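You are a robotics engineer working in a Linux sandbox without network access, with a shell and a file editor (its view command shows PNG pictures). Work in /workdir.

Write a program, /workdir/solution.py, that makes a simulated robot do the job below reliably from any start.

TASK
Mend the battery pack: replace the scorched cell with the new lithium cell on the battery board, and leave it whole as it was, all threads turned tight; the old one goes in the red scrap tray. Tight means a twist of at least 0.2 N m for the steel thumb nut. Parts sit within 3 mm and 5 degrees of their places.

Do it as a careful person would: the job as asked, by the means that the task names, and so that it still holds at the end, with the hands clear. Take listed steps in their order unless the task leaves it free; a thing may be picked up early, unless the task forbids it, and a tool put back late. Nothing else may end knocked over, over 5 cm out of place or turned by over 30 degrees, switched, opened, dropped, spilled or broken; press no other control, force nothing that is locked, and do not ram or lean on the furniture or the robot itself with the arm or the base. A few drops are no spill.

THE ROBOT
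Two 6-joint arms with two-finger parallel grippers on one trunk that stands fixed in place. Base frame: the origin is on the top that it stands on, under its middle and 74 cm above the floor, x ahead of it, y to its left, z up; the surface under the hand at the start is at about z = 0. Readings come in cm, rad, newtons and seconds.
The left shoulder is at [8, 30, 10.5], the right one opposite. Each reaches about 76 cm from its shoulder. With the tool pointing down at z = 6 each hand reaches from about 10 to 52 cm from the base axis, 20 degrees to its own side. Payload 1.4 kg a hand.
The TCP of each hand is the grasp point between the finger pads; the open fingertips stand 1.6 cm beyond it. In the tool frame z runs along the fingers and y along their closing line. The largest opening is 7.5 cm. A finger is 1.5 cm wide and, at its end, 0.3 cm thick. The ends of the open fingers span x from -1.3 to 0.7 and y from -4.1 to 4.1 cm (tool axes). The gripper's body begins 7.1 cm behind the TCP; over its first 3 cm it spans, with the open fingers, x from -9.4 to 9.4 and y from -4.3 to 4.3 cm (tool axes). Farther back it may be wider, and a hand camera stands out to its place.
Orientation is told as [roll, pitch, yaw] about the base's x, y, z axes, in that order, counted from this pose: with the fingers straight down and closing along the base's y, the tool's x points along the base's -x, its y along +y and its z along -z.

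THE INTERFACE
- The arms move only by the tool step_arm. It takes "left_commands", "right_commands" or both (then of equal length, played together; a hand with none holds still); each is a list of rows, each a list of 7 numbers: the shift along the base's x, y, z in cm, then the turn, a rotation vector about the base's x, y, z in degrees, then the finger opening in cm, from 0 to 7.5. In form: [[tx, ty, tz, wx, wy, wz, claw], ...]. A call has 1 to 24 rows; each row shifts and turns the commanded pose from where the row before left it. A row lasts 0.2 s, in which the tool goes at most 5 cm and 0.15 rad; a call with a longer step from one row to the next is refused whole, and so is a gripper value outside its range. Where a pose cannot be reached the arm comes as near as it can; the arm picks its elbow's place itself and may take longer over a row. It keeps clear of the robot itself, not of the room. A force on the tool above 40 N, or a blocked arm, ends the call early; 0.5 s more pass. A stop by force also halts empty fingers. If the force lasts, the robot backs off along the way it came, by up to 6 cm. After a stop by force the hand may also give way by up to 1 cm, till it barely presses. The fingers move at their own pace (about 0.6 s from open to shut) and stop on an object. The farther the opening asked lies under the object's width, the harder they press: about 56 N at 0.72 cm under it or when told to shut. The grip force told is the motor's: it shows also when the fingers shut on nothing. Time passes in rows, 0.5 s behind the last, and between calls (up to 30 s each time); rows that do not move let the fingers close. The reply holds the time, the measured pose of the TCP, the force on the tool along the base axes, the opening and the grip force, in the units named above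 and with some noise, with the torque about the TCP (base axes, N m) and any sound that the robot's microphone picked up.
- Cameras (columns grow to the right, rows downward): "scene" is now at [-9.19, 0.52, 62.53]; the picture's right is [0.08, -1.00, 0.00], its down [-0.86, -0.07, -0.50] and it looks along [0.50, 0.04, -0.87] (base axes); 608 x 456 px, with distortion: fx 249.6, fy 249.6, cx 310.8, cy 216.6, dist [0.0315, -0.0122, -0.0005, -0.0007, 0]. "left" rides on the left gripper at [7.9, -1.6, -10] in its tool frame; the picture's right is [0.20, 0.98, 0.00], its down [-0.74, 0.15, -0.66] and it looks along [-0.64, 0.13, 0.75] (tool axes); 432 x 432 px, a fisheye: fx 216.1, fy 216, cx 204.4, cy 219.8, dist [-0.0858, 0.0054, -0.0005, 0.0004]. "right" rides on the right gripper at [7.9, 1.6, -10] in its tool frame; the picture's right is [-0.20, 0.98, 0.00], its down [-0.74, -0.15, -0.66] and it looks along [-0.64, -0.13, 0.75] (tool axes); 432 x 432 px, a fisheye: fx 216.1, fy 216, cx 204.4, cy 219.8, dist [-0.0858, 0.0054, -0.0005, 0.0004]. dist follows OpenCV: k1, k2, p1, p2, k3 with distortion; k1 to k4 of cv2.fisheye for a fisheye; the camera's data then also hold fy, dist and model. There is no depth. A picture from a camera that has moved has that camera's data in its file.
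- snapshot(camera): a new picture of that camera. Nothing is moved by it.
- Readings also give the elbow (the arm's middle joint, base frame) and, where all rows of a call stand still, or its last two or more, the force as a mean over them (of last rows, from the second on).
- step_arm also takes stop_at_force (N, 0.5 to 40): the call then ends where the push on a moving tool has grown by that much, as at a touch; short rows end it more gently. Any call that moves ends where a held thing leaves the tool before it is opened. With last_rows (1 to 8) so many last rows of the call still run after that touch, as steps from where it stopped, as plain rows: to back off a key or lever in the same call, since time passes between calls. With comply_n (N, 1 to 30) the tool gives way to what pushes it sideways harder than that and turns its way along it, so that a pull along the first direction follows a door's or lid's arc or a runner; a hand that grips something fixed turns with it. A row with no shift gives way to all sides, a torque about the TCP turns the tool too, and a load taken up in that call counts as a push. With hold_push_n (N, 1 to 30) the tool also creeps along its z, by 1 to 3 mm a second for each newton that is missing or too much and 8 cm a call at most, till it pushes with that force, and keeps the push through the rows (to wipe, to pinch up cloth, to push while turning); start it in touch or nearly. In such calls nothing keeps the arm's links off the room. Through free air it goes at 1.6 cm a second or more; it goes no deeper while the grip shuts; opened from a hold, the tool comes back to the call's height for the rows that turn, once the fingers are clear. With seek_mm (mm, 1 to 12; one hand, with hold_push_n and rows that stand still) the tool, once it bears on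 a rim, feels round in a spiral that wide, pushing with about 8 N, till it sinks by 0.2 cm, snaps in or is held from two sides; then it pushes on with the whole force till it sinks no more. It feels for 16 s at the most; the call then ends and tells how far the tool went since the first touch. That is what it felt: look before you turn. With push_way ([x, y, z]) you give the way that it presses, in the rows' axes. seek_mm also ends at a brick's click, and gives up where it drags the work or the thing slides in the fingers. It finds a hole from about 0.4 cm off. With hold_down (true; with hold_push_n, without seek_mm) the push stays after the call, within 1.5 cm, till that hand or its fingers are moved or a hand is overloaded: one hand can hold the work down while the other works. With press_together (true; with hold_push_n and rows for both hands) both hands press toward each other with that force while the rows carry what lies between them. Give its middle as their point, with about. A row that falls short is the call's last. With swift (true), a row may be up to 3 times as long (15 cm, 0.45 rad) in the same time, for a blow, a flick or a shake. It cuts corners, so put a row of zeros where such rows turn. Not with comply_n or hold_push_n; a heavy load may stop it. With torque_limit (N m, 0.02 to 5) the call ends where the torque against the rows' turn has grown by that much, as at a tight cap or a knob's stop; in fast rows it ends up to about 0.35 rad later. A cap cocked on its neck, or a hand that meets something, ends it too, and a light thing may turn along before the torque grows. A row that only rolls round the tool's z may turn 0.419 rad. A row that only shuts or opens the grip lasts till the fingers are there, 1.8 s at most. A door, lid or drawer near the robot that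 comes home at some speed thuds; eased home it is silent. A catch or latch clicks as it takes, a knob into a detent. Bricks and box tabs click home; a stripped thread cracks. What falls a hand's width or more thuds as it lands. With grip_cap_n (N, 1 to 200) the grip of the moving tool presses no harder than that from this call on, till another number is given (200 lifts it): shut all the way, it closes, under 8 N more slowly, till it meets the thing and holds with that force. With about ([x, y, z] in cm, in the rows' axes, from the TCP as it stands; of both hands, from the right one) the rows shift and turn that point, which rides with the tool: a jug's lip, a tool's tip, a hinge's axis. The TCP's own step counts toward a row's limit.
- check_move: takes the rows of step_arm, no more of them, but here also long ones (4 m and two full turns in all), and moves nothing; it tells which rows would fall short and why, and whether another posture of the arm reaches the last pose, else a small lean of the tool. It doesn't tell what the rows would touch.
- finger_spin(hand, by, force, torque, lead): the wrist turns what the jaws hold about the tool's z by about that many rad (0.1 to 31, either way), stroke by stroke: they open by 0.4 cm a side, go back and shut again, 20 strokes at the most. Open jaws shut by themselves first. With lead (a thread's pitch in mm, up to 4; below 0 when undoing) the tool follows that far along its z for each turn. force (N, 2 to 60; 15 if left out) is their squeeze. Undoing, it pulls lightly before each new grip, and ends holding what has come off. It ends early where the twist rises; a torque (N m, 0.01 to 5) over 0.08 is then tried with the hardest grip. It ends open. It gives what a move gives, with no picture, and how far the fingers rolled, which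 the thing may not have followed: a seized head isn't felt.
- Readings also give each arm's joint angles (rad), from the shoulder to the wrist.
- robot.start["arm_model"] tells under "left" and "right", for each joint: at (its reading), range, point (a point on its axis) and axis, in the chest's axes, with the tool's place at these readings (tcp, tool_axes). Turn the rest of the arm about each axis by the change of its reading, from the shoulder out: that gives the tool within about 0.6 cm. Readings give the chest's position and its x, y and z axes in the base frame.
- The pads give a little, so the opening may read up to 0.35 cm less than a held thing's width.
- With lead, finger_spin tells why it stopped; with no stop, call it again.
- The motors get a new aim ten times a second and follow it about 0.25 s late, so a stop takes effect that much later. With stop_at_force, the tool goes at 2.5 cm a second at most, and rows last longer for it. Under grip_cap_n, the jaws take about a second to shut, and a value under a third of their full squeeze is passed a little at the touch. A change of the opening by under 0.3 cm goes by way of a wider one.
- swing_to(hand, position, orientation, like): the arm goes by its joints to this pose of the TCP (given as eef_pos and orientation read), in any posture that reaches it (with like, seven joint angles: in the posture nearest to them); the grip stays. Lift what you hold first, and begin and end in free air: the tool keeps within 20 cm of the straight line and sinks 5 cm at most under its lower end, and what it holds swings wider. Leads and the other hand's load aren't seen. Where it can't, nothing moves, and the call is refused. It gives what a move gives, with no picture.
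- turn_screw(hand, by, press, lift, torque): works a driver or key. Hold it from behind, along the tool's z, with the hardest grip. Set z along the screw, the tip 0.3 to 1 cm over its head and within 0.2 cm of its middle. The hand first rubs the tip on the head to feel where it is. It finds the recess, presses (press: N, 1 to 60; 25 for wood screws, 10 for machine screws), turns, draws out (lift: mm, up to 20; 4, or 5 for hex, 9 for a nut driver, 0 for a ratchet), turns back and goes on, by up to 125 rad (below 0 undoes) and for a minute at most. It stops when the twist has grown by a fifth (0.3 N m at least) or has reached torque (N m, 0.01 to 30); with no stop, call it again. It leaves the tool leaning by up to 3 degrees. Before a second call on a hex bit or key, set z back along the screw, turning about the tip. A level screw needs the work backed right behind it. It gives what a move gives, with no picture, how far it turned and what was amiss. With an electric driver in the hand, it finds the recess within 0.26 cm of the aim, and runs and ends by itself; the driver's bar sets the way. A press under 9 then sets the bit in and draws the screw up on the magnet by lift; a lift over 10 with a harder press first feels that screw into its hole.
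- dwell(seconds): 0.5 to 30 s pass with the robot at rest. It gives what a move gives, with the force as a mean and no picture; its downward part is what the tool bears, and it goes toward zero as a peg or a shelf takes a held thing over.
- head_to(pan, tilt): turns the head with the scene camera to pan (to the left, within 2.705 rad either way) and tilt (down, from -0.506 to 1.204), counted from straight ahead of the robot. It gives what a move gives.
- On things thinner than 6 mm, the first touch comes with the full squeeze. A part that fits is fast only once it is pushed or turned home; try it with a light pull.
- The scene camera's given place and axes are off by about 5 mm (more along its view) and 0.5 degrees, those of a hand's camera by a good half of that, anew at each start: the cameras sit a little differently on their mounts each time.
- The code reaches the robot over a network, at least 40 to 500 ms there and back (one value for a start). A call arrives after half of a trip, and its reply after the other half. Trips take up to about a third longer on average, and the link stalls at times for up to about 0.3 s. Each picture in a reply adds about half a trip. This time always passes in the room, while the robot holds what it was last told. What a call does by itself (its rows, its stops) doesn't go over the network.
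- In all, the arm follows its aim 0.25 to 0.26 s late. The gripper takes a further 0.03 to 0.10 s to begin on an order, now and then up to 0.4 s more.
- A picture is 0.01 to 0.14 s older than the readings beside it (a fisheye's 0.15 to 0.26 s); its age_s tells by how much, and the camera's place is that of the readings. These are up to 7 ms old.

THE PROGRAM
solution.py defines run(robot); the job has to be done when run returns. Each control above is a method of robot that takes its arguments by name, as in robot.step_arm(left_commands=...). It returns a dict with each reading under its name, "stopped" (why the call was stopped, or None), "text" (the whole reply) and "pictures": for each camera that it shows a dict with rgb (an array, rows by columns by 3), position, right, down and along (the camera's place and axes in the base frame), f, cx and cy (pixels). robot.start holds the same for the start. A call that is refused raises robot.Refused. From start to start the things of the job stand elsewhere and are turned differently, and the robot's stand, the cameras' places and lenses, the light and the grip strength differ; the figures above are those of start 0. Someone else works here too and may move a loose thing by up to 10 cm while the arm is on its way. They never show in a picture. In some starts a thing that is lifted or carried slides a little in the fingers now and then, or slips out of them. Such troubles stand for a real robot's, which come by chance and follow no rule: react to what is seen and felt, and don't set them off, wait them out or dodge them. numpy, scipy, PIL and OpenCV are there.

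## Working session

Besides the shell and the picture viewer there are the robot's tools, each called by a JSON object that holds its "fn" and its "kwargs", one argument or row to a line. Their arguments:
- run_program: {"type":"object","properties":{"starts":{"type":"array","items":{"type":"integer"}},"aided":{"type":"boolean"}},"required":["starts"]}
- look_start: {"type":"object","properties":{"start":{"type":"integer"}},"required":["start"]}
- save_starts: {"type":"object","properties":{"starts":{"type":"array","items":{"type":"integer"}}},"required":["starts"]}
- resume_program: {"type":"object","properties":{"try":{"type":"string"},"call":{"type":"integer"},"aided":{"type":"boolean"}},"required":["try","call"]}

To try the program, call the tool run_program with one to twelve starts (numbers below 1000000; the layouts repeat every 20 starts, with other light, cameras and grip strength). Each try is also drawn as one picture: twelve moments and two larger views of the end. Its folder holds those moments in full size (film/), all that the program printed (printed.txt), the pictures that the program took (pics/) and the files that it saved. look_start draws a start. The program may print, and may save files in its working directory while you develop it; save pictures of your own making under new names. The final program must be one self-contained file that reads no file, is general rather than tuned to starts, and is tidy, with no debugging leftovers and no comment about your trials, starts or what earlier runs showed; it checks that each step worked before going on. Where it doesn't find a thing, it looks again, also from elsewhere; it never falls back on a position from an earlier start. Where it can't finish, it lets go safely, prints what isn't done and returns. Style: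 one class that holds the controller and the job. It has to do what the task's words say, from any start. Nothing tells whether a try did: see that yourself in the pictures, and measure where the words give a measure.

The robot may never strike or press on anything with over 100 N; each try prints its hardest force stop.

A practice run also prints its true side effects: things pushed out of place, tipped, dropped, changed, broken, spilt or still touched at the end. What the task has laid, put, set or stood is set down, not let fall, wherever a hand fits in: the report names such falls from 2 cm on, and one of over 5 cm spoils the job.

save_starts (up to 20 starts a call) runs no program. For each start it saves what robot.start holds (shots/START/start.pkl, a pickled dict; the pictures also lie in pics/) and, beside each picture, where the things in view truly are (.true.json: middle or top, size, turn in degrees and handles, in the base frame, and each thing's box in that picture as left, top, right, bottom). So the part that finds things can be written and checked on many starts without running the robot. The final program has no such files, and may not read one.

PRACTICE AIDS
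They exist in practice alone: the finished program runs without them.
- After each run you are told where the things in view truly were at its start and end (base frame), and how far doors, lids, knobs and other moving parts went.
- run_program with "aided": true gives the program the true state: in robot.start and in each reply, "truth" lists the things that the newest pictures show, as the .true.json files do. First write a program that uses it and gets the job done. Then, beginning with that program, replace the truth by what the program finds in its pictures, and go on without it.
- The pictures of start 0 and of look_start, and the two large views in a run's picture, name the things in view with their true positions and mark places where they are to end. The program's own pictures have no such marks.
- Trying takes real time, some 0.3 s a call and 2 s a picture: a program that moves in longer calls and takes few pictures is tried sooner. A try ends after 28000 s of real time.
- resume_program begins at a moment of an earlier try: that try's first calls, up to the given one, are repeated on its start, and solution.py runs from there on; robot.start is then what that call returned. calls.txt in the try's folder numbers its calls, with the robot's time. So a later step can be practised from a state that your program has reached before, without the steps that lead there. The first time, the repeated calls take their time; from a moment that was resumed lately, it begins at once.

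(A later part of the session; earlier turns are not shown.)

```bash
cd /workdir; cat dev/job.py; cat solution.py
```

```text
from core import *

SPIN_LEAN = np.radians(9.3)    # at this lean the wrist stands over the fingertips
TIP = np.array([-.2, 0, FINGER_TIP])
STROKE = 3.4


def hull(width):
    """Points on the gripper in the tool frame."""
    fingers = [lattice(np.linspace(back, .7, 3), [-width / 2 - thick, -width / 2, width / 2, width / 2 + thick], [z])
               for z, back, thick in ((FINGER_TIP, -1, .35), (0, -2.2, .6), (-1.5, -3.1, .9), (-3.4, -4.4, 1.7),
                                      (-5.4, -5.5, 2.7))]
    return np.vstack([*fingers, lattice(np.linspace(-9.4, 10.4, 11), np.linspace(-4.3, 4.3, 5), [-7.1])])


def corners(kind, step=99.):
    return lattice(*[np.linspace(-h, h, 2 + int(2 * h / step)) for h in kind.half])


def height(kind, T):
    """Half the height of a thing at pose T."""
    return abs(T[2, :3]) @ kind.half if not kind.round else np.hypot(*T[2, :2]) * kind.half[0] + abs(T[2, 2]) * kind.half[2]


class Job(Core):
    def add(self, name, kind, seat=None):
        thing = Record(name=name, kind=kind, seat=seat, T=None if seat is None else self.pack @ seat)
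        self.things.append(thing)
        return thing

    # ---------------------------------------------------------------- finding things

    def room(self, points, *but):
        """For each point the distance to the nearest thing, taken as a column on the mat."""
        room = np.full(points.shape[:-1], 99.)
        for frame, box in self.solids(*but):
            top = apply(frame, lattice(*zip(*box)))[:, 2].max()
            local = apply(inv(frame), np.concatenate([points[..., :2], np.zeros_like(room)[..., None] + (
                top + frame[2, 3]) / 2], -1))
            level = abs(frame[2, :3]) < .7
            beside = norm(np.maximum(0, np.maximum(box[0] - local, local - box[1])) * level, axis=-1)
            room = np.minimum(room, np.hypot(beside, np.maximum(0, points[..., 2] - top)))
        return room

    def rests(self, kind):
        """The ways in which a thing can rest on the mat."""
        if kind.round:
            poses = [np.eye(4)]
        else:
            poses = [spin(yaw) for yaw in np.arange(0, np.pi, .13 if kind is BAR else .26)]
        return [shift(z=MAT_TOP + height(kind, T)) @ T for T in poses]

    def likeness(self, view, thing, poses):
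        """How much the picture looks like the thing at each pose, from 0 to 1."""
        eye, score = inv(view.T)[:3, 3], np.ones(len(poses))
        for points, colour in marks_of(thing.kind):
            points = np.einsum('nij,kj->nki', poses[:, :3, :3], points) + poses[:, None, :3, 3]
            pixels = project(view.pic, apply(view.T, points))
            value, seen = sample(view.maps[colour], pixels), sample(view.free, pixels)
            hopeful = score * (value * seen).mean(1) > .15
            seen[hopeful] *= self.in_sight(points[hopeful], eye, thing)
            score *= hopeful * (value * seen).sum(1) / np.maximum(seen.sum(1), .7 * seen.shape[1])
        return score

    def fit_thing(self, view, thing, T, spread, reaches):
        """Fits a thing's pose, starting from T; the spread counts along the board's axes."""
        fit = self.align(view, lambda x: [view.T @ nudge(x, T[:3, 3]) @ T],
                         [lambda eye: self.thing_outline(thing, T, eye)], spread, reaches)
        fit.T = inv(view.T) @ fit.T
        return fit

    def find(self, view, thing):
        """Looks for a loose thing on the mat and keeps its pose."""
        step = 1. if thing.kind is TRAY else .5
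        places = lattice(np.arange(MAT[0][0], MAT[1][0], step), np.arange(MAT[0][1], MAT[1][1], step), [0])
        places = places[sample(view.free, project(view.pic, apply(view.T, places + [0, 0, 2]))) > 0]
        places = places[self.room(places, thing) > .5]
        poses = np.array([shift(*place) for place in places]).reshape(-1, 4, 4)
        best, T = .4, None
        for rest in self.rests(thing.kind) if len(poses) else ():
            score = self.likeness(view, thing, poses @ rest)
            if score.max() > best:
                best, T = score.max(), poses[score.argmax()] @ rest
        if T is None:
            self.debug('nothing', view, None, thing)
            return False
        size = view.pic['f'] / norm(apply(view.T, T[:3, 3]))
        fit = self.fit_thing(view, thing, T, [.5, .5, 0, 0, 0, .15], (np.ceil(.6 * size), np.ceil(.3 * size), 1.5))
        fit.score = best
        self.debug('find', view, fit, thing)
        if fit.share < .45 or fit.good < 10:
            return False
        thing.T = fit.T
        return True

    def scene_view(self):
        pic = self.robot.snapshot(camera='scene')['pictures']['scene']
        view = self.make_view(pic, inv(camera_pose(pic)) @ self.board)
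        fit = self.locate(view, view.T, [1, 1, 1, .015, .015, .02], (5, 3, 2, 1.5), (0, 0, 0))
        view.T = fit.T
        return view

    def seek(self, thing):
        """Looks for a thing from the head and then with each free hand."""
        if self.find(self.scene_view(), thing):
            return
        for hand in self.hands:
            for x, y in ((-2, 22), (-2, 8), (8, 22), (-7, 30), (7, 10), (-7, 0)) if hand.load is None else ():
                p = np.array([x, y * hand.side, 17.])
                self.travel(hand, tool_pose(p, self.bearing(hand, p), .3), claw=7.5)
                if self.find(self.look(hand), thing):
                    return
        raise Trouble(f'the {thing.name} is not to be seen')

    def check_hold(self, hand, view):
        """Makes sure that the hand still holds its load and measures where it lies in the fingers."""
        thing = hand.load
        if hand.width < 2 * thing.kind.half[0] - .5:
            hand.load, thing.T = None, None
            raise Trouble(f'the {thing.name} slipped out of the fingers')
        T = view.tool @ hand.grip
        outline = [lambda eye: self.thing_outline(thing, T, eye)]
        for spread, reaches in (([.03, .03, .03, .005, .005, .005], (2, 1.5)),
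                                ([.4, .05, .4, .015, .15, .015], (9, 6, 4, 2, 1.5))):
            fit = self.align(view, lambda x: [hand.mount @ nudge(x, TIP - [0, 0, .5]) @ hand.grip], outline, spread, reaches)
            self.debug('hold', view, fit, thing, hand)
            if fit.share > .6:
                hand.grip = inv(hand.mount) @ fit.T
                self.carry(hand)
                return True
        return False

    # ---------------------------------------------------------------- moving things

    def raised(self, hand, T):
        points = hull(hand.claw)
        if hand.load is not None:
            points = np.vstack([points, apply(hand.grip, corners(hand.load.kind))])
        return shift(z=max(0, CLEAR - apply(T, points)[:, 2].min())) @ T

    def travel(self, hand, goal, claw=None):
        """Goes to the goal at a height that clears everything, with the other hand out of the way."""
        for other in self.hands:
            if other is not hand:
                self.go_home(other)
        self.move(hand, self.raised(hand, self.where(hand)), pace=2., still=0)
        self.move(hand, self.raised(hand, goal), goal, claw=claw)
        hand.away = True

    def go_home(self, hand):
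        if hand.away:
            home = self.raised(hand, self.model(hand, hand.home)[0])
            self.move(hand, self.raised(hand, self.where(hand)), home, still=0)
            hand.away = False

    def nearest(self, *points):
        return min(self.hands, key=lambda hand: max(norm(self.offset(hand, p)) for p in points))

    def choose(self, hand, thing, poses, width):
        """Of these poses of the tool, the one in reach that leaves most room around the gripper."""
        def cost(T):
            roll = np.arctan2(-T[0, 1], T[1, 1]) - self.bearing(hand, T[:3, 3])
            return -min(2.5, self.room(apply(T, hull(width)), thing).min()) - .4 * np.cos(roll)
        for T in sorted(poses, key=cost):
            if cost(T) < 0 and self.reaches(hand, T) and self.reaches(hand, shift(z=3) @ T):
                return T
        return None

    def variants(self, kind, T):
        """The poses that look like T."""
        return [shift(*T[:3, 3]) @ spin(yaw) @ pose(T) for yaw in np.arange(-np.pi, np.pi, np.pi / (12 if kind.round else 1))]

    def grasp_at(self, kind, T, yaw, lean):
        depth = 1.7 if kind is CELL else 2 * height(kind, T) - .35
        return tool_pose(T[:3, 3] + [0, 0, height(kind, T) - depth], yaw, lean) @ shift(*-TIP)

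    def yaws(self, thing):
        if thing.kind.round and thing.seat is None:
            return np.arange(-np.pi, np.pi, np.pi / 12)
        along = thing.T[:3, 1] if thing.seat is None else self.pack[:3, 1]
        return np.arctan2(along[1], along[0]) + np.array([0, np.pi])

    def pick(self, hand, thing, lean):
        """Grips a thing from above and lifts it."""
        kind, width = thing.kind, 2 * thing.kind.half[0]
        claw = width + 2.4
        for _ in range(5):
            if thing.T is None:
                self.seek(thing)
            grasp = self.choose(hand, thing, [self.grasp_at(kind, thing.T, yaw, lean) for yaw in self.yaws(thing)], claw)
            if grasp is None:
                raise Trouble(f'the {thing.name} is out of reach')
            planned, yaw = thing.T, np.arctan2(-grasp[0, 1], grasp[1, 1])
            over = shift(z=2.6 if kind is CELL else 2.2)
            for go, stage in ((self.travel, self.raised(hand, over @ grasp)), (self.move, None)):
                go(hand, over @ grasp if stage is None else stage, claw=claw)
                view = self.look(hand)
                if thing.seat is None and not self.find(view, thing):
                    thing.T = None
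                if thing.T is None or norm(gap(thing.T, planned)[:3]) > 1.5:
                    break
                yaw = max(self.yaws(thing), key=lambda other: np.cos(other - yaw))
                grasp = self.grasp_at(kind, thing.T, yaw, lean)
            else:
                self.move(hand, grasp, pace=.7, still=3)
                self.trim(hand, TIP, apply(grasp, TIP), .08, 3)
                if self.shut(hand, width, 40) and self.lift(hand, thing):
                    return
                self.play(hand, [], claw, still=1)
        raise Trouble(f'the {thing.name} could not be gripped')

    def shut(self, hand, width, force):
        self.play(hand, [], 0., still=2, grip_cap_n=force)
        return abs(hand.width - width) < .35

    def lift(self, hand, thing):
        """Notes how the thing lies in the fingers and raises it straight up."""
        view = self.look(hand, touching=True)
        if thing.seat is None:
            middle = view.tool @ shift(*apply(inv(view.tool), thing.T[:3, 3]) * [1, 0, 1])
            fit = self.fit_thing(view, thing, pose(thing.T, [*middle[:2, 3], thing.T[2, 3]]), [.3, .3, 0, 0, 0, .05], (6, 3, 2, 1.5))
            self.debug('gripped', view, fit, thing)
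            if fit.share > .5:
                thing.T = fit.T
        start, seat = self.where(hand), thing.seat
        hand.load, hand.grip, thing.seat = thing, inv(view.tool) @ thing.T, None
        if seat is not None:
            self.move(hand, shift(z=1.) @ start, pace=.35)
            view = self.look(hand, touching=True, rise=.3)
            risen = (inv(view.pack) @ view.tool @ hand.grip)[2, 3] - seat[2, 3]
            self.debug('risen', risen, view.pack[2], hand.force, hand.moment)
            if risen < .35:
                self.move(hand, start, pace=.35)
                hand.load, thing.seat = None, seat
                return False
        self.move(hand, shift(z=2.5) @ start, pace=.5, still=0)
        self.move(hand, self.raised(hand, self.where(hand)), pace=1.5)
        self.check_hold(hand, self.look(hand))
        return True

    def free_spot(self, hand, thing):
        """A pose of the held thing on a free part of the mat that the hand reaches well."""
        kind = thing.kind
        places = lattice(np.arange(MAT[0][0] + 3, MAT[1][0] - 2, 1.5), np.arange(MAT[0][1] + 3, MAT[1][1] - 2, 1.5),
                         [MAT_TOP + kind.half[2]])
        options = []
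        for yaw in (0,) if kind.round else np.arange(0, np.pi, np.pi / 4):
            points = places[:, None] + apply(spin(yaw), corners(kind, 2.))
            inside = ((points[..., :2] > np.add(MAT[0][:2], 1.5)) & (points[..., :2] < np.add(MAT[1][:2], -1.5))).all((1, 2))
            room = self.room(points, thing).min(1)
            for place, free in zip(places[inside & (room > 2)], room[inside & (room > 2)]):
                stretch = max(0, abs(norm(self.offset(hand, place)) - 28) - 5)
                options.append((.4 * stretch + .1 * norm(place[:2]) - min(free, 4.5), yaw, place))
        for _, yaw, place in sorted(options, key=lambda option: option[0])[:60]:
            poses = [T @ inv(hand.grip) for T in self.variants(kind, shift(*place) @ spin(yaw))]
            tool = self.choose(hand, thing, poses, 2 * kind.half[0] + 2.4)
            if tool is not None and self.room(apply(tool, hull(5.)), thing).min() > 1.5:
                return tool @ hand.grip
        raise Trouble(f'there is no free place for the {thing.name}')

    def set_down(self, hand, T):
        """Sets the load down at pose T, lets go and rises."""
        self.travel(hand, shift(z=2) @ T @ inv(hand.grip))
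        self.check_hold(hand, self.look(hand))
        self.move(hand, shift(z=-.35) @ T @ inv(hand.grip), pace=.5, still=3)
        self.let_go(hand, T)

    def let_go(self, hand, T):
        thing, hand.load = hand.load, None
        self.play(hand, [], 2 * thing.kind.half[0] + 2, still=1)
        thing.T = T
        self.move(hand, shift(z=3.5) @ self.where(hand), pace=1.)

    def park(self, hand):
        thing = hand.load
        self.set_down(hand, self.free_spot(hand, thing))
        if not self.find(self.look(hand), thing):
            thing.T = None

    def scrap(self, hand):
        """Stands the held cell in the middle of the tray."""
        for _ in range(4):
            planned = self.tray.T
            T = shift(*planned[:2, 3], TRAY_FLOOR + CELL.half[2])
            tool = self.choose(hand, self.tray, [V @ inv(hand.grip) for V in self.variants(CELL, T)], 4.)
            if tool is None:
                raise Trouble('the tray is out of reach')
            self.travel(hand, self.raised(hand, tool))
            view = self.look(hand)
            self.check_hold(hand, view)
            if not self.find(view, self.tray):
                self.seek(self.tray)
            if norm(gap(self.tray.T, planned)[:3]) < 1.:
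                return self.set_down(hand, tool @ hand.grip)
        raise Trouble('the tray does not stay in one place')

    # ---------------------------------------------------------------- the nuts

    def spin_pose(self, p, yaw, pivot=TIP):
        return tool_pose(p, yaw, SPIN_LEAN) @ shift(*-pivot)

    def spin_range(self, hand, p):
        """The yaws between which the wrist can turn the fingers about p."""
        bearing, ends = self.bearing(hand, p), []
        for way in (-1, 1):
            for half in np.arange(STROKE / 2, .5, -.1):
                if self.reaches(hand, self.spin_pose(p, bearing + way * half)):
                    break
            ends.append(bearing + way * half)
        return ends

    def yaw(self, hand, near):
        T = self.where(hand)
        return near + (np.arctan2(-T[0, 1], T[1, 1]) - near + np.pi) % (2 * np.pi) - np.pi

    def sweep(self, hand, p, start, end, pivot=TIP, drift=(0, 0, 0), **options):
        """Turns the fingers about the upright through p, with shoulder and elbow at rest."""
        path, q, z = [], hand.q, apply(self.where(hand), pivot)[2]
        n = int(np.ceil(abs(end - start) / .1448 + .5))
        for s in (np.arange(n) + .5) / (n - .5):
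            goal = self.spin_pose([*p[:2], z] + s * np.array(drift), start + s * (end - start), pivot)
            q = self.solve(hand, goal, q, wrist=True)
            path.append(q)
        return self.follow(hand, path, still=0, **options)

    def tips_on(self, nut):
        return nut.T[:3, 3] - [0, 0, .2]

    def surround(self, hand, nut, yaw):
        """Brings the open fingers to both sides of a nut on its stud."""
        for _ in range(4):
            self.look(hand)
            goal = self.spin_pose(self.tips_on(nut), yaw)
            off = self.tips_on(nut) - apply(self.where(hand), TIP)
            tilt = norm(gap(goal, self.where(hand))[3:5])
            self.debug('surround', off, tilt)
            if norm(off[:2]) < .7 and abs(off[2]) < .25 and tilt < .03:
                self.trim(hand, TIP, self.tips_on(nut) - [0, 0, off[2]], .07, 3)
                return
            if off[2] > -1.:
                self.move(hand, shift(z=1.8) @ self.where(hand), pace=1., still=0)
            if norm(off[:2]) > .4:
                self.move(hand, shift(z=1.8) @ goal)
            self.move(hand, goal, pace=.6, still=3)
        raise Trouble(f'the fingers do not settle around the {nut.name}')

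    def stroke(self, hand, nut, start, end, **options):
        """Turns the gripped nut, eases the pack back toward its place and counts the turns."""
        tool, p = self.where(hand), nut.T[:3, 3]
        pivot = apply(inv(tool), [*p[:2], apply(tool, TIP)[2]]) * [1, 0, 1]
        drift = np.clip(.5 * (apply(self.pack_place, nut.seat[:3, 3]) - p), -.25, .25)
        before = self.yaw(hand, start)
        done = self.sweep(hand, apply(tool, pivot), before, end, pivot, drift, **options)
        nut.turns += (self.yaw(hand, (start + end) / 2) - before) / (2 * np.pi)
        nut.seat[2, 3] = BAR_TOP + NUT.half[2] + THREAD_PITCH * np.clip(nut.turns, 0, THREAD_TURNS)
        self.carry(hand)
        self.debug('stroke', hand, nut, pivot, drift)
        return done

    def undo(self, hand, nut, turns=6.15):
        """Unscrews a nut and ends with it gripped."""
        low, high = self.spin_range(hand, self.tips_on(nut))
        self.travel(hand, shift(z=2) @ self.spin_pose(self.tips_on(nut), low), claw=4.4)
        for _ in range(25):
            self.surround(hand, nut, low)
            if not self.shut(hand, 2 * NUT.half[0], 200 if nut.turns < .3 else 25):
                self.play(hand, [], 4.4, still=1)
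                continue
            end = min(high, low + (turns - nut.turns) * 2 * np.pi + .1)
            self.stroke(hand, nut, low, end)
            if nut.turns > turns - .05:
                if self.lift(hand, nut):
                    return
                turns += .2
            self.play(hand, [], 4.4, still=1)
            self.sweep(hand, self.tips_on(nut), end, low)
        raise Trouble(f'the {nut.name} does not come off')

    def prepare(self):
        self.board = self.find_board(self.robot.start['pictures']['scene'])
        self.pack_place = self.pack
        self.bar = self.add('contact bar', BAR, shift(z=BAR_TOP - BAR.half[2]))
        self.nuts = [self.add(f'{side} nut', NUT, shift(0, y, BAR_TOP + NUT.half[2]))
                     for side, y in (('right', -POST_Y), ('left', POST_Y))]
        for nut in self.nuts:
            nut.turns = 0.
        self.cells = [self.add('cell', CELL, shift(0, y, SLOT_FLOOR + CELL.half[2])) for y in SLOT_Y]
        self.new, self.tray = self.add('new cell', CELL), self.add('tray', TRAY)
        for hand, side in zip(self.hands, (1, -1)):
            hand.side, hand.away = side, False

    def warm_up(self):
        for hand in self.hands:
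            for x, y in ((-2, 14), (-4, 18), (0, 10)):
                p = np.array([x, y * hand.side, 16.])
                self.travel(hand, tool_pose(p, self.bearing(hand, p) / 2, .2), claw=7.5)
                if self.calibrate(hand):
                    break
            else:
                raise Trouble(f'the {hand.name} camera does not make out the board')
        self.pack_place = self.pack
import sys; sys.path.insert(0,'/workdir/dev')
import job as M
from job import *
from dev import *
def run(robot):
    c=wrap(M,Job)(robot)
    try: go(c)
    finally: c.save()
def go(c):
    c.prepare(); v=c.scene_view(); c.find(v,c.tray); c.find(v,c.new); c.warm_up(); c.dump('warm')
    odd=int(round(c.H[0]))%2
    for nut,turns in zip(c.nuts,(5.5,6.15) if odd else (6.0,6.3)):
        h=c.nearest(nut.T[:3,3]); print('NUT',nut.name,h.name)
        c.undo(h,nut,turns); c.dump(nut.name[0]+'off'); c.park(h); c.tr('nut'); c.dump(nut.name[0]+'parked')
    h=c.nearest(c.bar.T[:3,3]); c.pick(h,c.bar,.25); c.dump('baroff'); c.park(h); c.tr('bar'); c.dump('barparked')
    old=c.cells[2]; old.name='old cell'
    h=c.nearest(c.tray.T[:3,3]); c.pick(h,old,.44); c.dump('oldoff'); c.scrap(h); c.tr('scorched'); c.dump('scrapped')
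    slot=c.pack@shift(0,-1.2,5.45)
    h=c.nearest(c.new.T[:3,3],slot[:3,3]); c.pick(h,c.new,.35); c.dump('newup')
    tool=c.choose(h,c.new,[shift(z=7)@slot@shift(*-TIP*0)@pose(spin(y)@inv(spin(np.arctan2(-(c.new.T@inv(h.grip))[0,1],(c.new.T@inv(h.grip))[1,1])))@pose(c.new.T))@inv(h.grip) for y in (np.pi/2,-np.pi/2)],2.)
    c.travel(h,tool); c.check_hold(h,c.look(h)); c.dump('newover')
```

```bash
cd /workdir; sed -n 328,380p dev/core.py; echo ------; cat dev/dev.py; echo -----; cat dev/dbg.py; echo ----; cat dev/ld.py; cat show.sh mont.py zoom.py
```

```text
    def in_sight(self, points, eye, *but):
        """Which points no known thing hides from eye."""
        keep = np.ones(points.shape[:-1], bool)
        for frame, box in self.solids(*but):
            keep &= ~hidden(apply(inv(frame), points), apply(inv(frame), eye), box)
        return keep

    def unhidden(self, T, rows, eye, *but):
        return rows[self.in_sight(apply(T, rows[:, :3]), apply(T, eye), *but)]

    def thing_outline(self, thing, T, eye):
        return self.unhidden(T, outline_of(thing.kind, eye), eye, thing)

    def board_outline(self, eye):
        rows = [box_outline(MAT, None, BLUE, 1.)] + [box_outline(box, eye, NOT_BLUE, .5) for box in (STAND, *RESTS)]
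        return self.unhidden(np.eye(4), np.vstack(rows), eye)

    def pack_outline(self, eye):
        base = box_outline(BASE, eye, ORANGE, .35)
        base = base[(abs(base[:, 1]) > 5.3) | (base[:, 2] < BASE[0][2] + .01)]
        rows = np.vstack([box_outline(PLATE, None, NOT_BLUE, .4), base, box_outline(PLUG, eye, YELLOW, .3)])
        seated = [carried(thing.seat, self.thing_outline(thing, thing.T, apply(inv(thing.seat), eye)))
                  for thing in self.things if thing.seat is not None]
        return np.vstack([self.unhidden(self.pack, rows, eye), *seated])

    def locate(self, view, guess, spread, reaches, pivot, rise=0.):
        """Fits the camera's pose over the board and the pack's place on it; the pack may have risen a little."""
        def place(x):
            T = guess @ nudge(x, pivot)
            return T, T @ self.pack @ nudge(x[6:])
        return self.align(view, place, (self.board_outline, self.pack_outline),
                          [*spread, .25, .25, rise, rise / 8, rise / 8, .025], reaches)

    def finger_outline(self, width):
        rows = []
        for side in (-1, 1):
            for corners, outward, step in ((FINGER_OUTER, side, .2), (FINGER_INNER, -side, .25)):
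                corners = (np.array(corners) + [0, width / 2, 0]) * [1, side, 1]
                rows += [line(a, b, (0, outward, 0), ANY, step) for a, b in zip(corners, corners[1:])]
            a, b = np.array([(.58, width / 2 + y, FINGER_TIP) for y in (.14, .22)]) * [1, side, 1]
            rows.append(line(a, b, (0, 0, 1), ANY, .02))
        return np.vstack(rows)

    def mask_gripper(self, view, hand):
        """Takes the hand's own fingers and body out of the picture's free area."""
        mask = np.zeros(view.free.shape, np.uint8)
        finger = np.array([(.6, 0, FINGER_TIP), (.6, .33, FINGER_TIP), (-1, 0, FINGER_TIP), (-1, .33, FINGER_TIP),
                           *FINGER_OUTER, *FINGER_INNER, (.8, 0, -6.5), (.8, 2.7, -5), (.8, 2.7, -7), (-6, 0, -7)])
        parts = [(part + [0, hand.width / 2, 0]) * [1, side, 1]
                 for part in (finger[[0, 1, 2, 3, 4, 5, 7, 8, 9]], finger[[5, 6, 8, 9, 10, 11, 12, 13, 14]])
                 for side in (-1, 1)]
        parts += [np.array([(x, y + dy, z) for x in (-5, 1) for dy in (0, 2.5) for z in (-5.3, -14)])
                  for y in (-5, -2.5, 0, 2.5)]
------
import sys; sys.path.insert(0,'/workdir/dev')
from dbg import *
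import copy
def wrap(M,Base):
    class D(Base):
        quiet=True; pics=True; aid=True
        def __init__(s,robot):
            s.k=0; s.views=[]
            super().__init__(Spy(robot))
            t=[t for t in robot.start.get('truth') or [] if t['name']=='cell holder']
            s.H=np.r_[t[0]['centre'][:2],0] if t else None
        def truth_of(s,thing,T):
            key={'new cell':'lithium cell','cell':'cell','old cell':'scorched','tray':'red scrap','contact bar':'contact bar'}.get(thing.name,'nut')
            ts=[t for t in s.robot.truth or [] if key in t['name']]
            if not ts or s.H is None: return ''
            t=min(ts,key=lambda t:M.norm(np.array(t['centre'])-s.H-T[:3,3]))
            return 'ERR %s true yaw %s tilt %s'%(T[:3,3]-(np.array(t['centre'])-s.H),(t['yaw']+180)%180-90,t['tilt'])
        def debug(s,k,*a):
            if k=='trim':
                hand,off,want=a
                if not s.quiet: print('     trim',off,'want',np.round(1000*want),'slack',np.round(1000*hand.slack))
                return
            if k=='stroke':
                hand,nut,pivot,drift=a; print('  stroke turns %.2f'%nut.turns,'pivot',pivot,'drift',drift[:2],'F',hand.force,'M',hand.moment,'g',hand.squeeze,'t',s.robot.last['clock']); return
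            if not hasattr(a[0],'pic'): print('  ',k,*[np.round(x,3) if not isinstance(x,str) else x for x in a]); return
            view,fit=a[:2]
            s.k+=1
            if k=='look':
                hand=a[2]; P=M.inv(fit.T)@fit.poses[1]
                print(' look',s.k,hand.name[0],fit.good,round(fit.share,2),'' if view.located else 'LOST','d',fit.doubt[:3].max().round(2),'off',fit.x[:3],np.degrees(fit.x[3:6]).round(1),'pack',P[:2,3],np.degrees(M.rotvec(P)[2]).round(1),'TCP',fmt(M,M.inv(fit.T)@hand.mount),'w',hand.width,'#',s.robot.n)
                s.views.append(dict(k=s.k,pic=view.pic,T=fit.T if view.located else view.T,pack=P,hand=hand.name,mount=hand.mount,width=hand.width,q=hand.q,truth=s.robot.truth,n=s.robot.n,grip=hand.grip,load=getattr(hand.load,'name',None),things=[(t.name,t.T,None if t.seat is None else t.seat.copy()) for t in s.things],H=s.H))
            elif k=='nothing': print('  NOTHING',s.k,a[2].name)
            elif k in('find','gripped'): print('  ',k,s.k,a[2].name,fit.good,round(fit.share,2),'score',round(getattr(fit,'score',0),2),fmto(fit.T),s.truth_of(a[2],fit.T))
            elif k=='hold':
                T=M.inv(view.T)@fit.T; print('  ',k,s.k,a[2].name,fit.good,round(fit.share,2),'x',fit.x[:3],np.degrees(fit.x[3:]).round(1),fmto(T),s.truth_of(a[2],T))
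            else: print(' ',k,s.k,fit.good,round(fit.share,2),fit.x[:3],np.degrees(fit.x[3:]),'doubt',fit.doubt[:3])
            if s.pics: cv2.imwrite('d%03d_%s.jpg'%(s.k,k.replace(' ','_')),draw(M,view,[fit] if fit else [],2),[cv2.IMWRITE_JPEG_QUALITY,90])
        def tr(s,*names):
            for t in s.robot.truth or []:
                if any(n in t['name'] for n in names): print('      truth',t['name'],np.array(t['centre'])-s.H,t['yaw'],t['tilt'])
        def save(s):
            pickle.dump(s.views,open('views.pkl','wb')); print('real time',round(time.time()-s.robot.t0))
        def dump(s,name):
            d={k:v for k,v in s.__dict__.items() if k not in('robot','views')}
            d['kinds']=(M.NUT,M.CELL,M.BAR,M.TRAY)
            pickle.dump(d,open('state_%s.pkl'%name,'wb')); print('STATE',name,'at call',s.robot.n)
        @classmethod
        def load(cls,robot,path):
            s=cls.__new__(cls); s.__dict__.update(pickle.load(open(path,'rb'))); s.robot=Spy(robot); s.views=[]; s.take(robot.start)
            for t in s.things: t.kind=[n for o,n in zip(s.kinds,(M.NUT,M.CELL,M.BAR,M.TRAY)) if o is t.kind][0]
            return s
    return D
-----
import pickle,time,os,numpy as np,cv2
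np.set_printoptions(suppress=True,linewidth=220,precision=2)
def draw(M,view,fits,scale=3,crop=None):
    im = view.pic['rgb'][:, :, ::-1]
    im = (255 * (im / 255.) ** .7).astype(np.uint8)
    im = cv2.resize(im, None, fx=scale, fy=scale, interpolation=cv2.INTER_CUBIC)
    for f in fits:
        for u in M.project(view.pic, f.allrows[:, :3]):
            cv2.circle(im, tuple(np.round((u + .5) * scale - .5).astype(int).tolist()), 1, (0, 255, 255), -1)
        for u, e in zip(f.hit, f.e):
            cv2.circle(im, tuple(np.round((u + .5) * scale - .5).astype(int).tolist()), 1, (0, 255, 0) if abs(e) < .8 else (0, 0, 255), -1)
    if view.pic['model'] == 'fisheye': im = im[::-1, ::-1]
    if crop: im = im[crop[1] * scale:crop[3] * scale, crop[0] * scale:crop[2] * scale]
    return np.ascontiguousarray(im)
class Spy:
    """logs every call"""
    def __init__(s,robot):
        s.r=robot; s.start=robot.start; s.Refused=robot.Refused; s.n=0; s.last=robot.start; s.truth=robot.start.get('truth'); s.t0=time.time()
    def __getattr__(s,name):
        def f(**k):
            r=getattr(s.r,name)(**k); s.n+=1
            if r.get('truth'): s.truth=r['truth']
            if 'clock' in r: s.last=r
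            known=('clock','left_','right_','chest','head pan','taken')
            extra=[l for l in r['text'].split('\n') if not l.startswith(known) and 'joints allow' not in l]
            opts={a:b for a,b in k.items() if 'commands' not in a}
            if name not in('step_arm','snapshot') or opts and name!='snapshot' or extra or r['stopped']:
                h=k.get('hand') or ('left' if 'left_commands' in k else 'right')
                print('   #%d %s %s | %s | %s | w %s g %s F %s M %s t %s'%(s.n,name,opts,r['stopped'],' / '.join(extra),r.get(h+'_gripper_width'),r.get(h+'_grip_force'),r.get(h+'_contact_force'),r.get(h+'_moment'),r.get('clock')))
            return r
        return f
def fmt(M,T):
    R=T[:3,:3]@M.TOOL_DOWN
    return '%s tilt %s yaw %.1f'%(T[:3,3],np.degrees(R[:2,2]),np.degrees(np.arctan2(R[1,0],R[0,0])))
def fmto(T):
    R=T[:3,:3]
    return '%s tilt %s yaw %.1f'%(T[:3,3],np.degrees(R[:2,2]),np.degrees(np.arctan2(R[1,0],R[0,0])))
----
import sys,pickle,os,io,contextlib; sys.path.insert(0,'/workdir/dev')
import job as M
from job import *
from dev import *
def ld(run,name,start=None):
    n=int(run.split('start')[1])%20 if start is None else start
    st=pickle.load(open('/workdir/shots/%d/start.pkl'%n,'rb'))
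    D=wrap(M,Job); take=D.take; D.take=lambda s,r:r
    c=D.load(Record(start=st,Refused=Exception),'/workdir/runs/%s/state_%s.pkl'%(run,name)); D.take=take
    return c
def views(run): return {v['k']:v for v in pickle.load(open('/workdir/runs/%s/views.pkl'%run,'rb'))}
def remake(c,v):
    h=[h for h in c.hands if h.name==v['hand']][0]; h.mount,h.width=v['mount'],v['width']; c.pack=v['pack']
    for t,(n,T,seat) in zip(c.things,v['things']): t.T,t.seat=T,seat
    view=c.make_view(v['pic'],v['T']); c.mask_gripper(view,h); view.tool=inv(v['T'])@h.mount; view.pack=v['pack']; view.located=True
    c.robot.truth=v['truth']; h.grip=v['grip']; h.load=([t for t in c.things if t.name==v['load']] or [None])[0]
    return h,view
#!/bin/bash
d=$(ls -d /workdir/runs/* | tail -1); [ -n "$1" ] && d=$(ls -d /workdir/runs/$1*); echo $d; cut -c1-${W:-260} $d/printed.txt
import sys,glob,cv2,numpy as np
def mont(files,out,cols=4,scale=1.0,rot=True,crop=None):
    ims=[]
    for f in files:
        im=cv2.imread(f)
        if crop: im=im[crop[1]:crop[3],crop[0]:crop[2]]
        if 'scene' in f: im=cv2.resize(im,(432,432) if not crop else im.shape[1::-1])
        elif rot: im=im[::-1,::-1]
        im=cv2.resize(im,None,fx=scale,fy=scale,interpolation=cv2.INTER_CUBIC).copy()
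        cv2.putText(im,f.split('/')[-1][:-4],(3,14),0,0.5,(0,255,255),1)
        ims.append(im)
    while len(ims)%cols: ims.append(np.zeros_like(ims[0]))
    cv2.imwrite(out,np.vstack([np.hstack(ims[i:i+cols]) for i in range(0,len(ims),cols)]))
if __name__=='__main__':
    mont(sys.argv[4:],sys.argv[1],int(sys.argv[2]),float(sys.argv[3]))
import sys,cv2,numpy as np
# zoom.py out scale file x0 y0 x1 y1 ...   (coordinates in the upright picture)
out=sys.argv[1]; sc=float(sys.argv[2]); a=sys.argv[3:]
ims=[]
for i in range(0,len(a),5):
    im=cv2.imread(a[i])
    if 'scene' not in a[i] and 'film' not in a[i]: im=im[::-1,::-1]
    x0,y0,x1,y1=map(int,a[i+1:i+5])
    c=im[y0:y1,x0:x1]
    c=(255*(c/255.)**0.7).astype(np.uint8)
    ims.append(cv2.resize(c,None,fx=sc,fy=sc,interpolation=cv2.INTER_CUBIC))
H=max(i.shape[0] for i in ims)
cv2.imwrite(out,np.hstack([np.pad(i,((0,H-i.shape[0]),(0,4),(0,0))) for i in ims]))
```

```bash
cd /workdir; ls runs/016_start1 | head -30; cat shots/0/pics/*scene*.true.json | head -c 3500; echo; cat runs/016_start1/calls.txt | head -30
```

```text
calls.txt
d001_board.jpg
d002_find.jpg
d003_find.jpg
d004_look.jpg
d005_fingers.jpg
d006_look.jpg
d007_fingers.jpg
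d008_look.jpg
d009_look.jpg
d010_look.jpg
d011_look.jpg
d012_look.jpg
d013_look.jpg
d014_look.jpg
d015_look.jpg
d016_look.jpg
d017_look.jpg
d018_look.jpg
d019_look.jpg
d020_look.jpg
d021_look.jpg
d022_look.jpg
d023_look.jpg
d024_look.jpg
d025_look.jpg
d026_look.jpg
d027_look.jpg
d028_look.jpg
d029_look.jpg
{"time_s": 0.0, "things": [{"name": "lithium cell", "centre": [32.0, 5.6, 5.5], "size": [1.8, 1.8, 6.5], "yaw": -90.0, "tilt": 0, "foot_top_z": [2.2, 8.7], "box": [301, 188, 308, 198]}, {"name": "lithium cell", "centre": [32.0, 3.2, 5.5], "size": [1.8, 1.8, 6.5], "yaw": -90.0, "tilt": 180, "foot_top_z": [2.2, 8.7], "box": [310, 189, 317, 199]}, {"name": "lithium cell", "centre": [36.6, -10.3, 4.3], "size": [1.8, 1.8, 6.5], "yaw": -96.0, "tilt": 0, "foot_top_z": [1.0, 7.5], "box": [356, 175, 365, 193]}, {"name": "lithium cell", "centre": [32.0, -1.6, 5.5], "size": [1.8, 1.8, 6.5], "yaw": -90.0, "tilt": 180, "foot_top_z": [2.2, 8.7], "box": [327, 189, 334, 200]}, {"name": "contact bar", "centre": [32.0, 2.0, 9.2], "size": [16.4, 2.6, 1.0], "yaw": -90.0, "tilt": 0, "foot_top_z": [8.7, 9.7], "box": [287, 177, 348, 190]}, {"name": "steel thumb nut", "centre": [32.0, 8.8, 10.4], "size": [2.7, 2.7, 1.4], "yaw": -90.0, "tilt": 0, "foot_top_z": [9.7, 11.1], "box": [287, 174, 297, 183]}, {"name": "steel thumb nut", "centre": [32.0, -4.8, 10.4], "size": [2.7, 2.7, 1.4], "yaw": -90.0, "tilt": 0, "foot_top_z": [9.7, 11.1], "box": [339, 177, 349, 187]}, {"name": "scorched cell", "centre": [32.0, 0.8, 5.5], "size": [1.8, 1.8, 6.5], "yaw": -90.0, "tilt": 0, "foot_top_z": [2.2, 8.7], "box": [318, 189, 325, 199]}, {"name": "scrap", "top": [33.0, 26.0, 1.4], "size": [11.4, 8.4], "yaw": -90.0}, {"name": "red scrap tray", "centre": [33.0, 26.0, 2.4], "size": [12.0, 9.0, 2.8], "yaw": -90.0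, "tilt": 0, "foot_top_z": [1.0, 3.8], "box": [212, 175, 260, 206]}, {"name": "cell holder", "centre": [32.0, 2.0, 5.8], "size": [19.0, 8.4, 9.5], "yaw": -90.0, "tilt": 0, "foot_top_z": [1.0, 10.5], "box": [284, 187, 350, 214]}, {"name": "battery board", "centre": [35.0, 2.0, 1.3], "size": [72.0, 30.0, 2.6], "yaw": -90.0, "tilt": 0, "foot_top_z": [0.0, 2.6], "box": [188, 150, 450, 248]}, {"name": "battery leaflet", "centre": [65.9, -2.0, 13.3], "size": [42.0, 19.3, 26.5], "yaw": -92.0, "tilt": 0, "foot_top_z": [0.0, 26.5], "box": [269, 31, 419, 149]}]}
1 1.0 s snapshot
2 2.8 s step_arm
3 5.5 s step_arm
4 5.8 s snapshot
5 8.8 s step_arm
6 9.6 s step_arm
7 12.1 s step_arm
8 12.2 s snapshot
9 13.3 s step_arm
10 16.7 s step_arm
11 16.8 s snapshot
12 18.9 s step_arm
13 19.0 s snapshot
14 20.3 s step_arm
15 25.7 s step_arm
16 26.6 s step_arm
17 27.6 s step_arm
18 33.0 s step_arm
19 33.1 s snapshot
20 34.5 s step_arm
21 36.5 s step_arm
22 41.9 s step_arm
23 43.4 s step_arm
24 44.4 s step_arm
25 49.8 s step_arm
26 52.0 s step_arm
27 52.0 s snapshot
28 53.4 s step_arm
29 54.4 s step_arm
30 56.3 s step_arm
```

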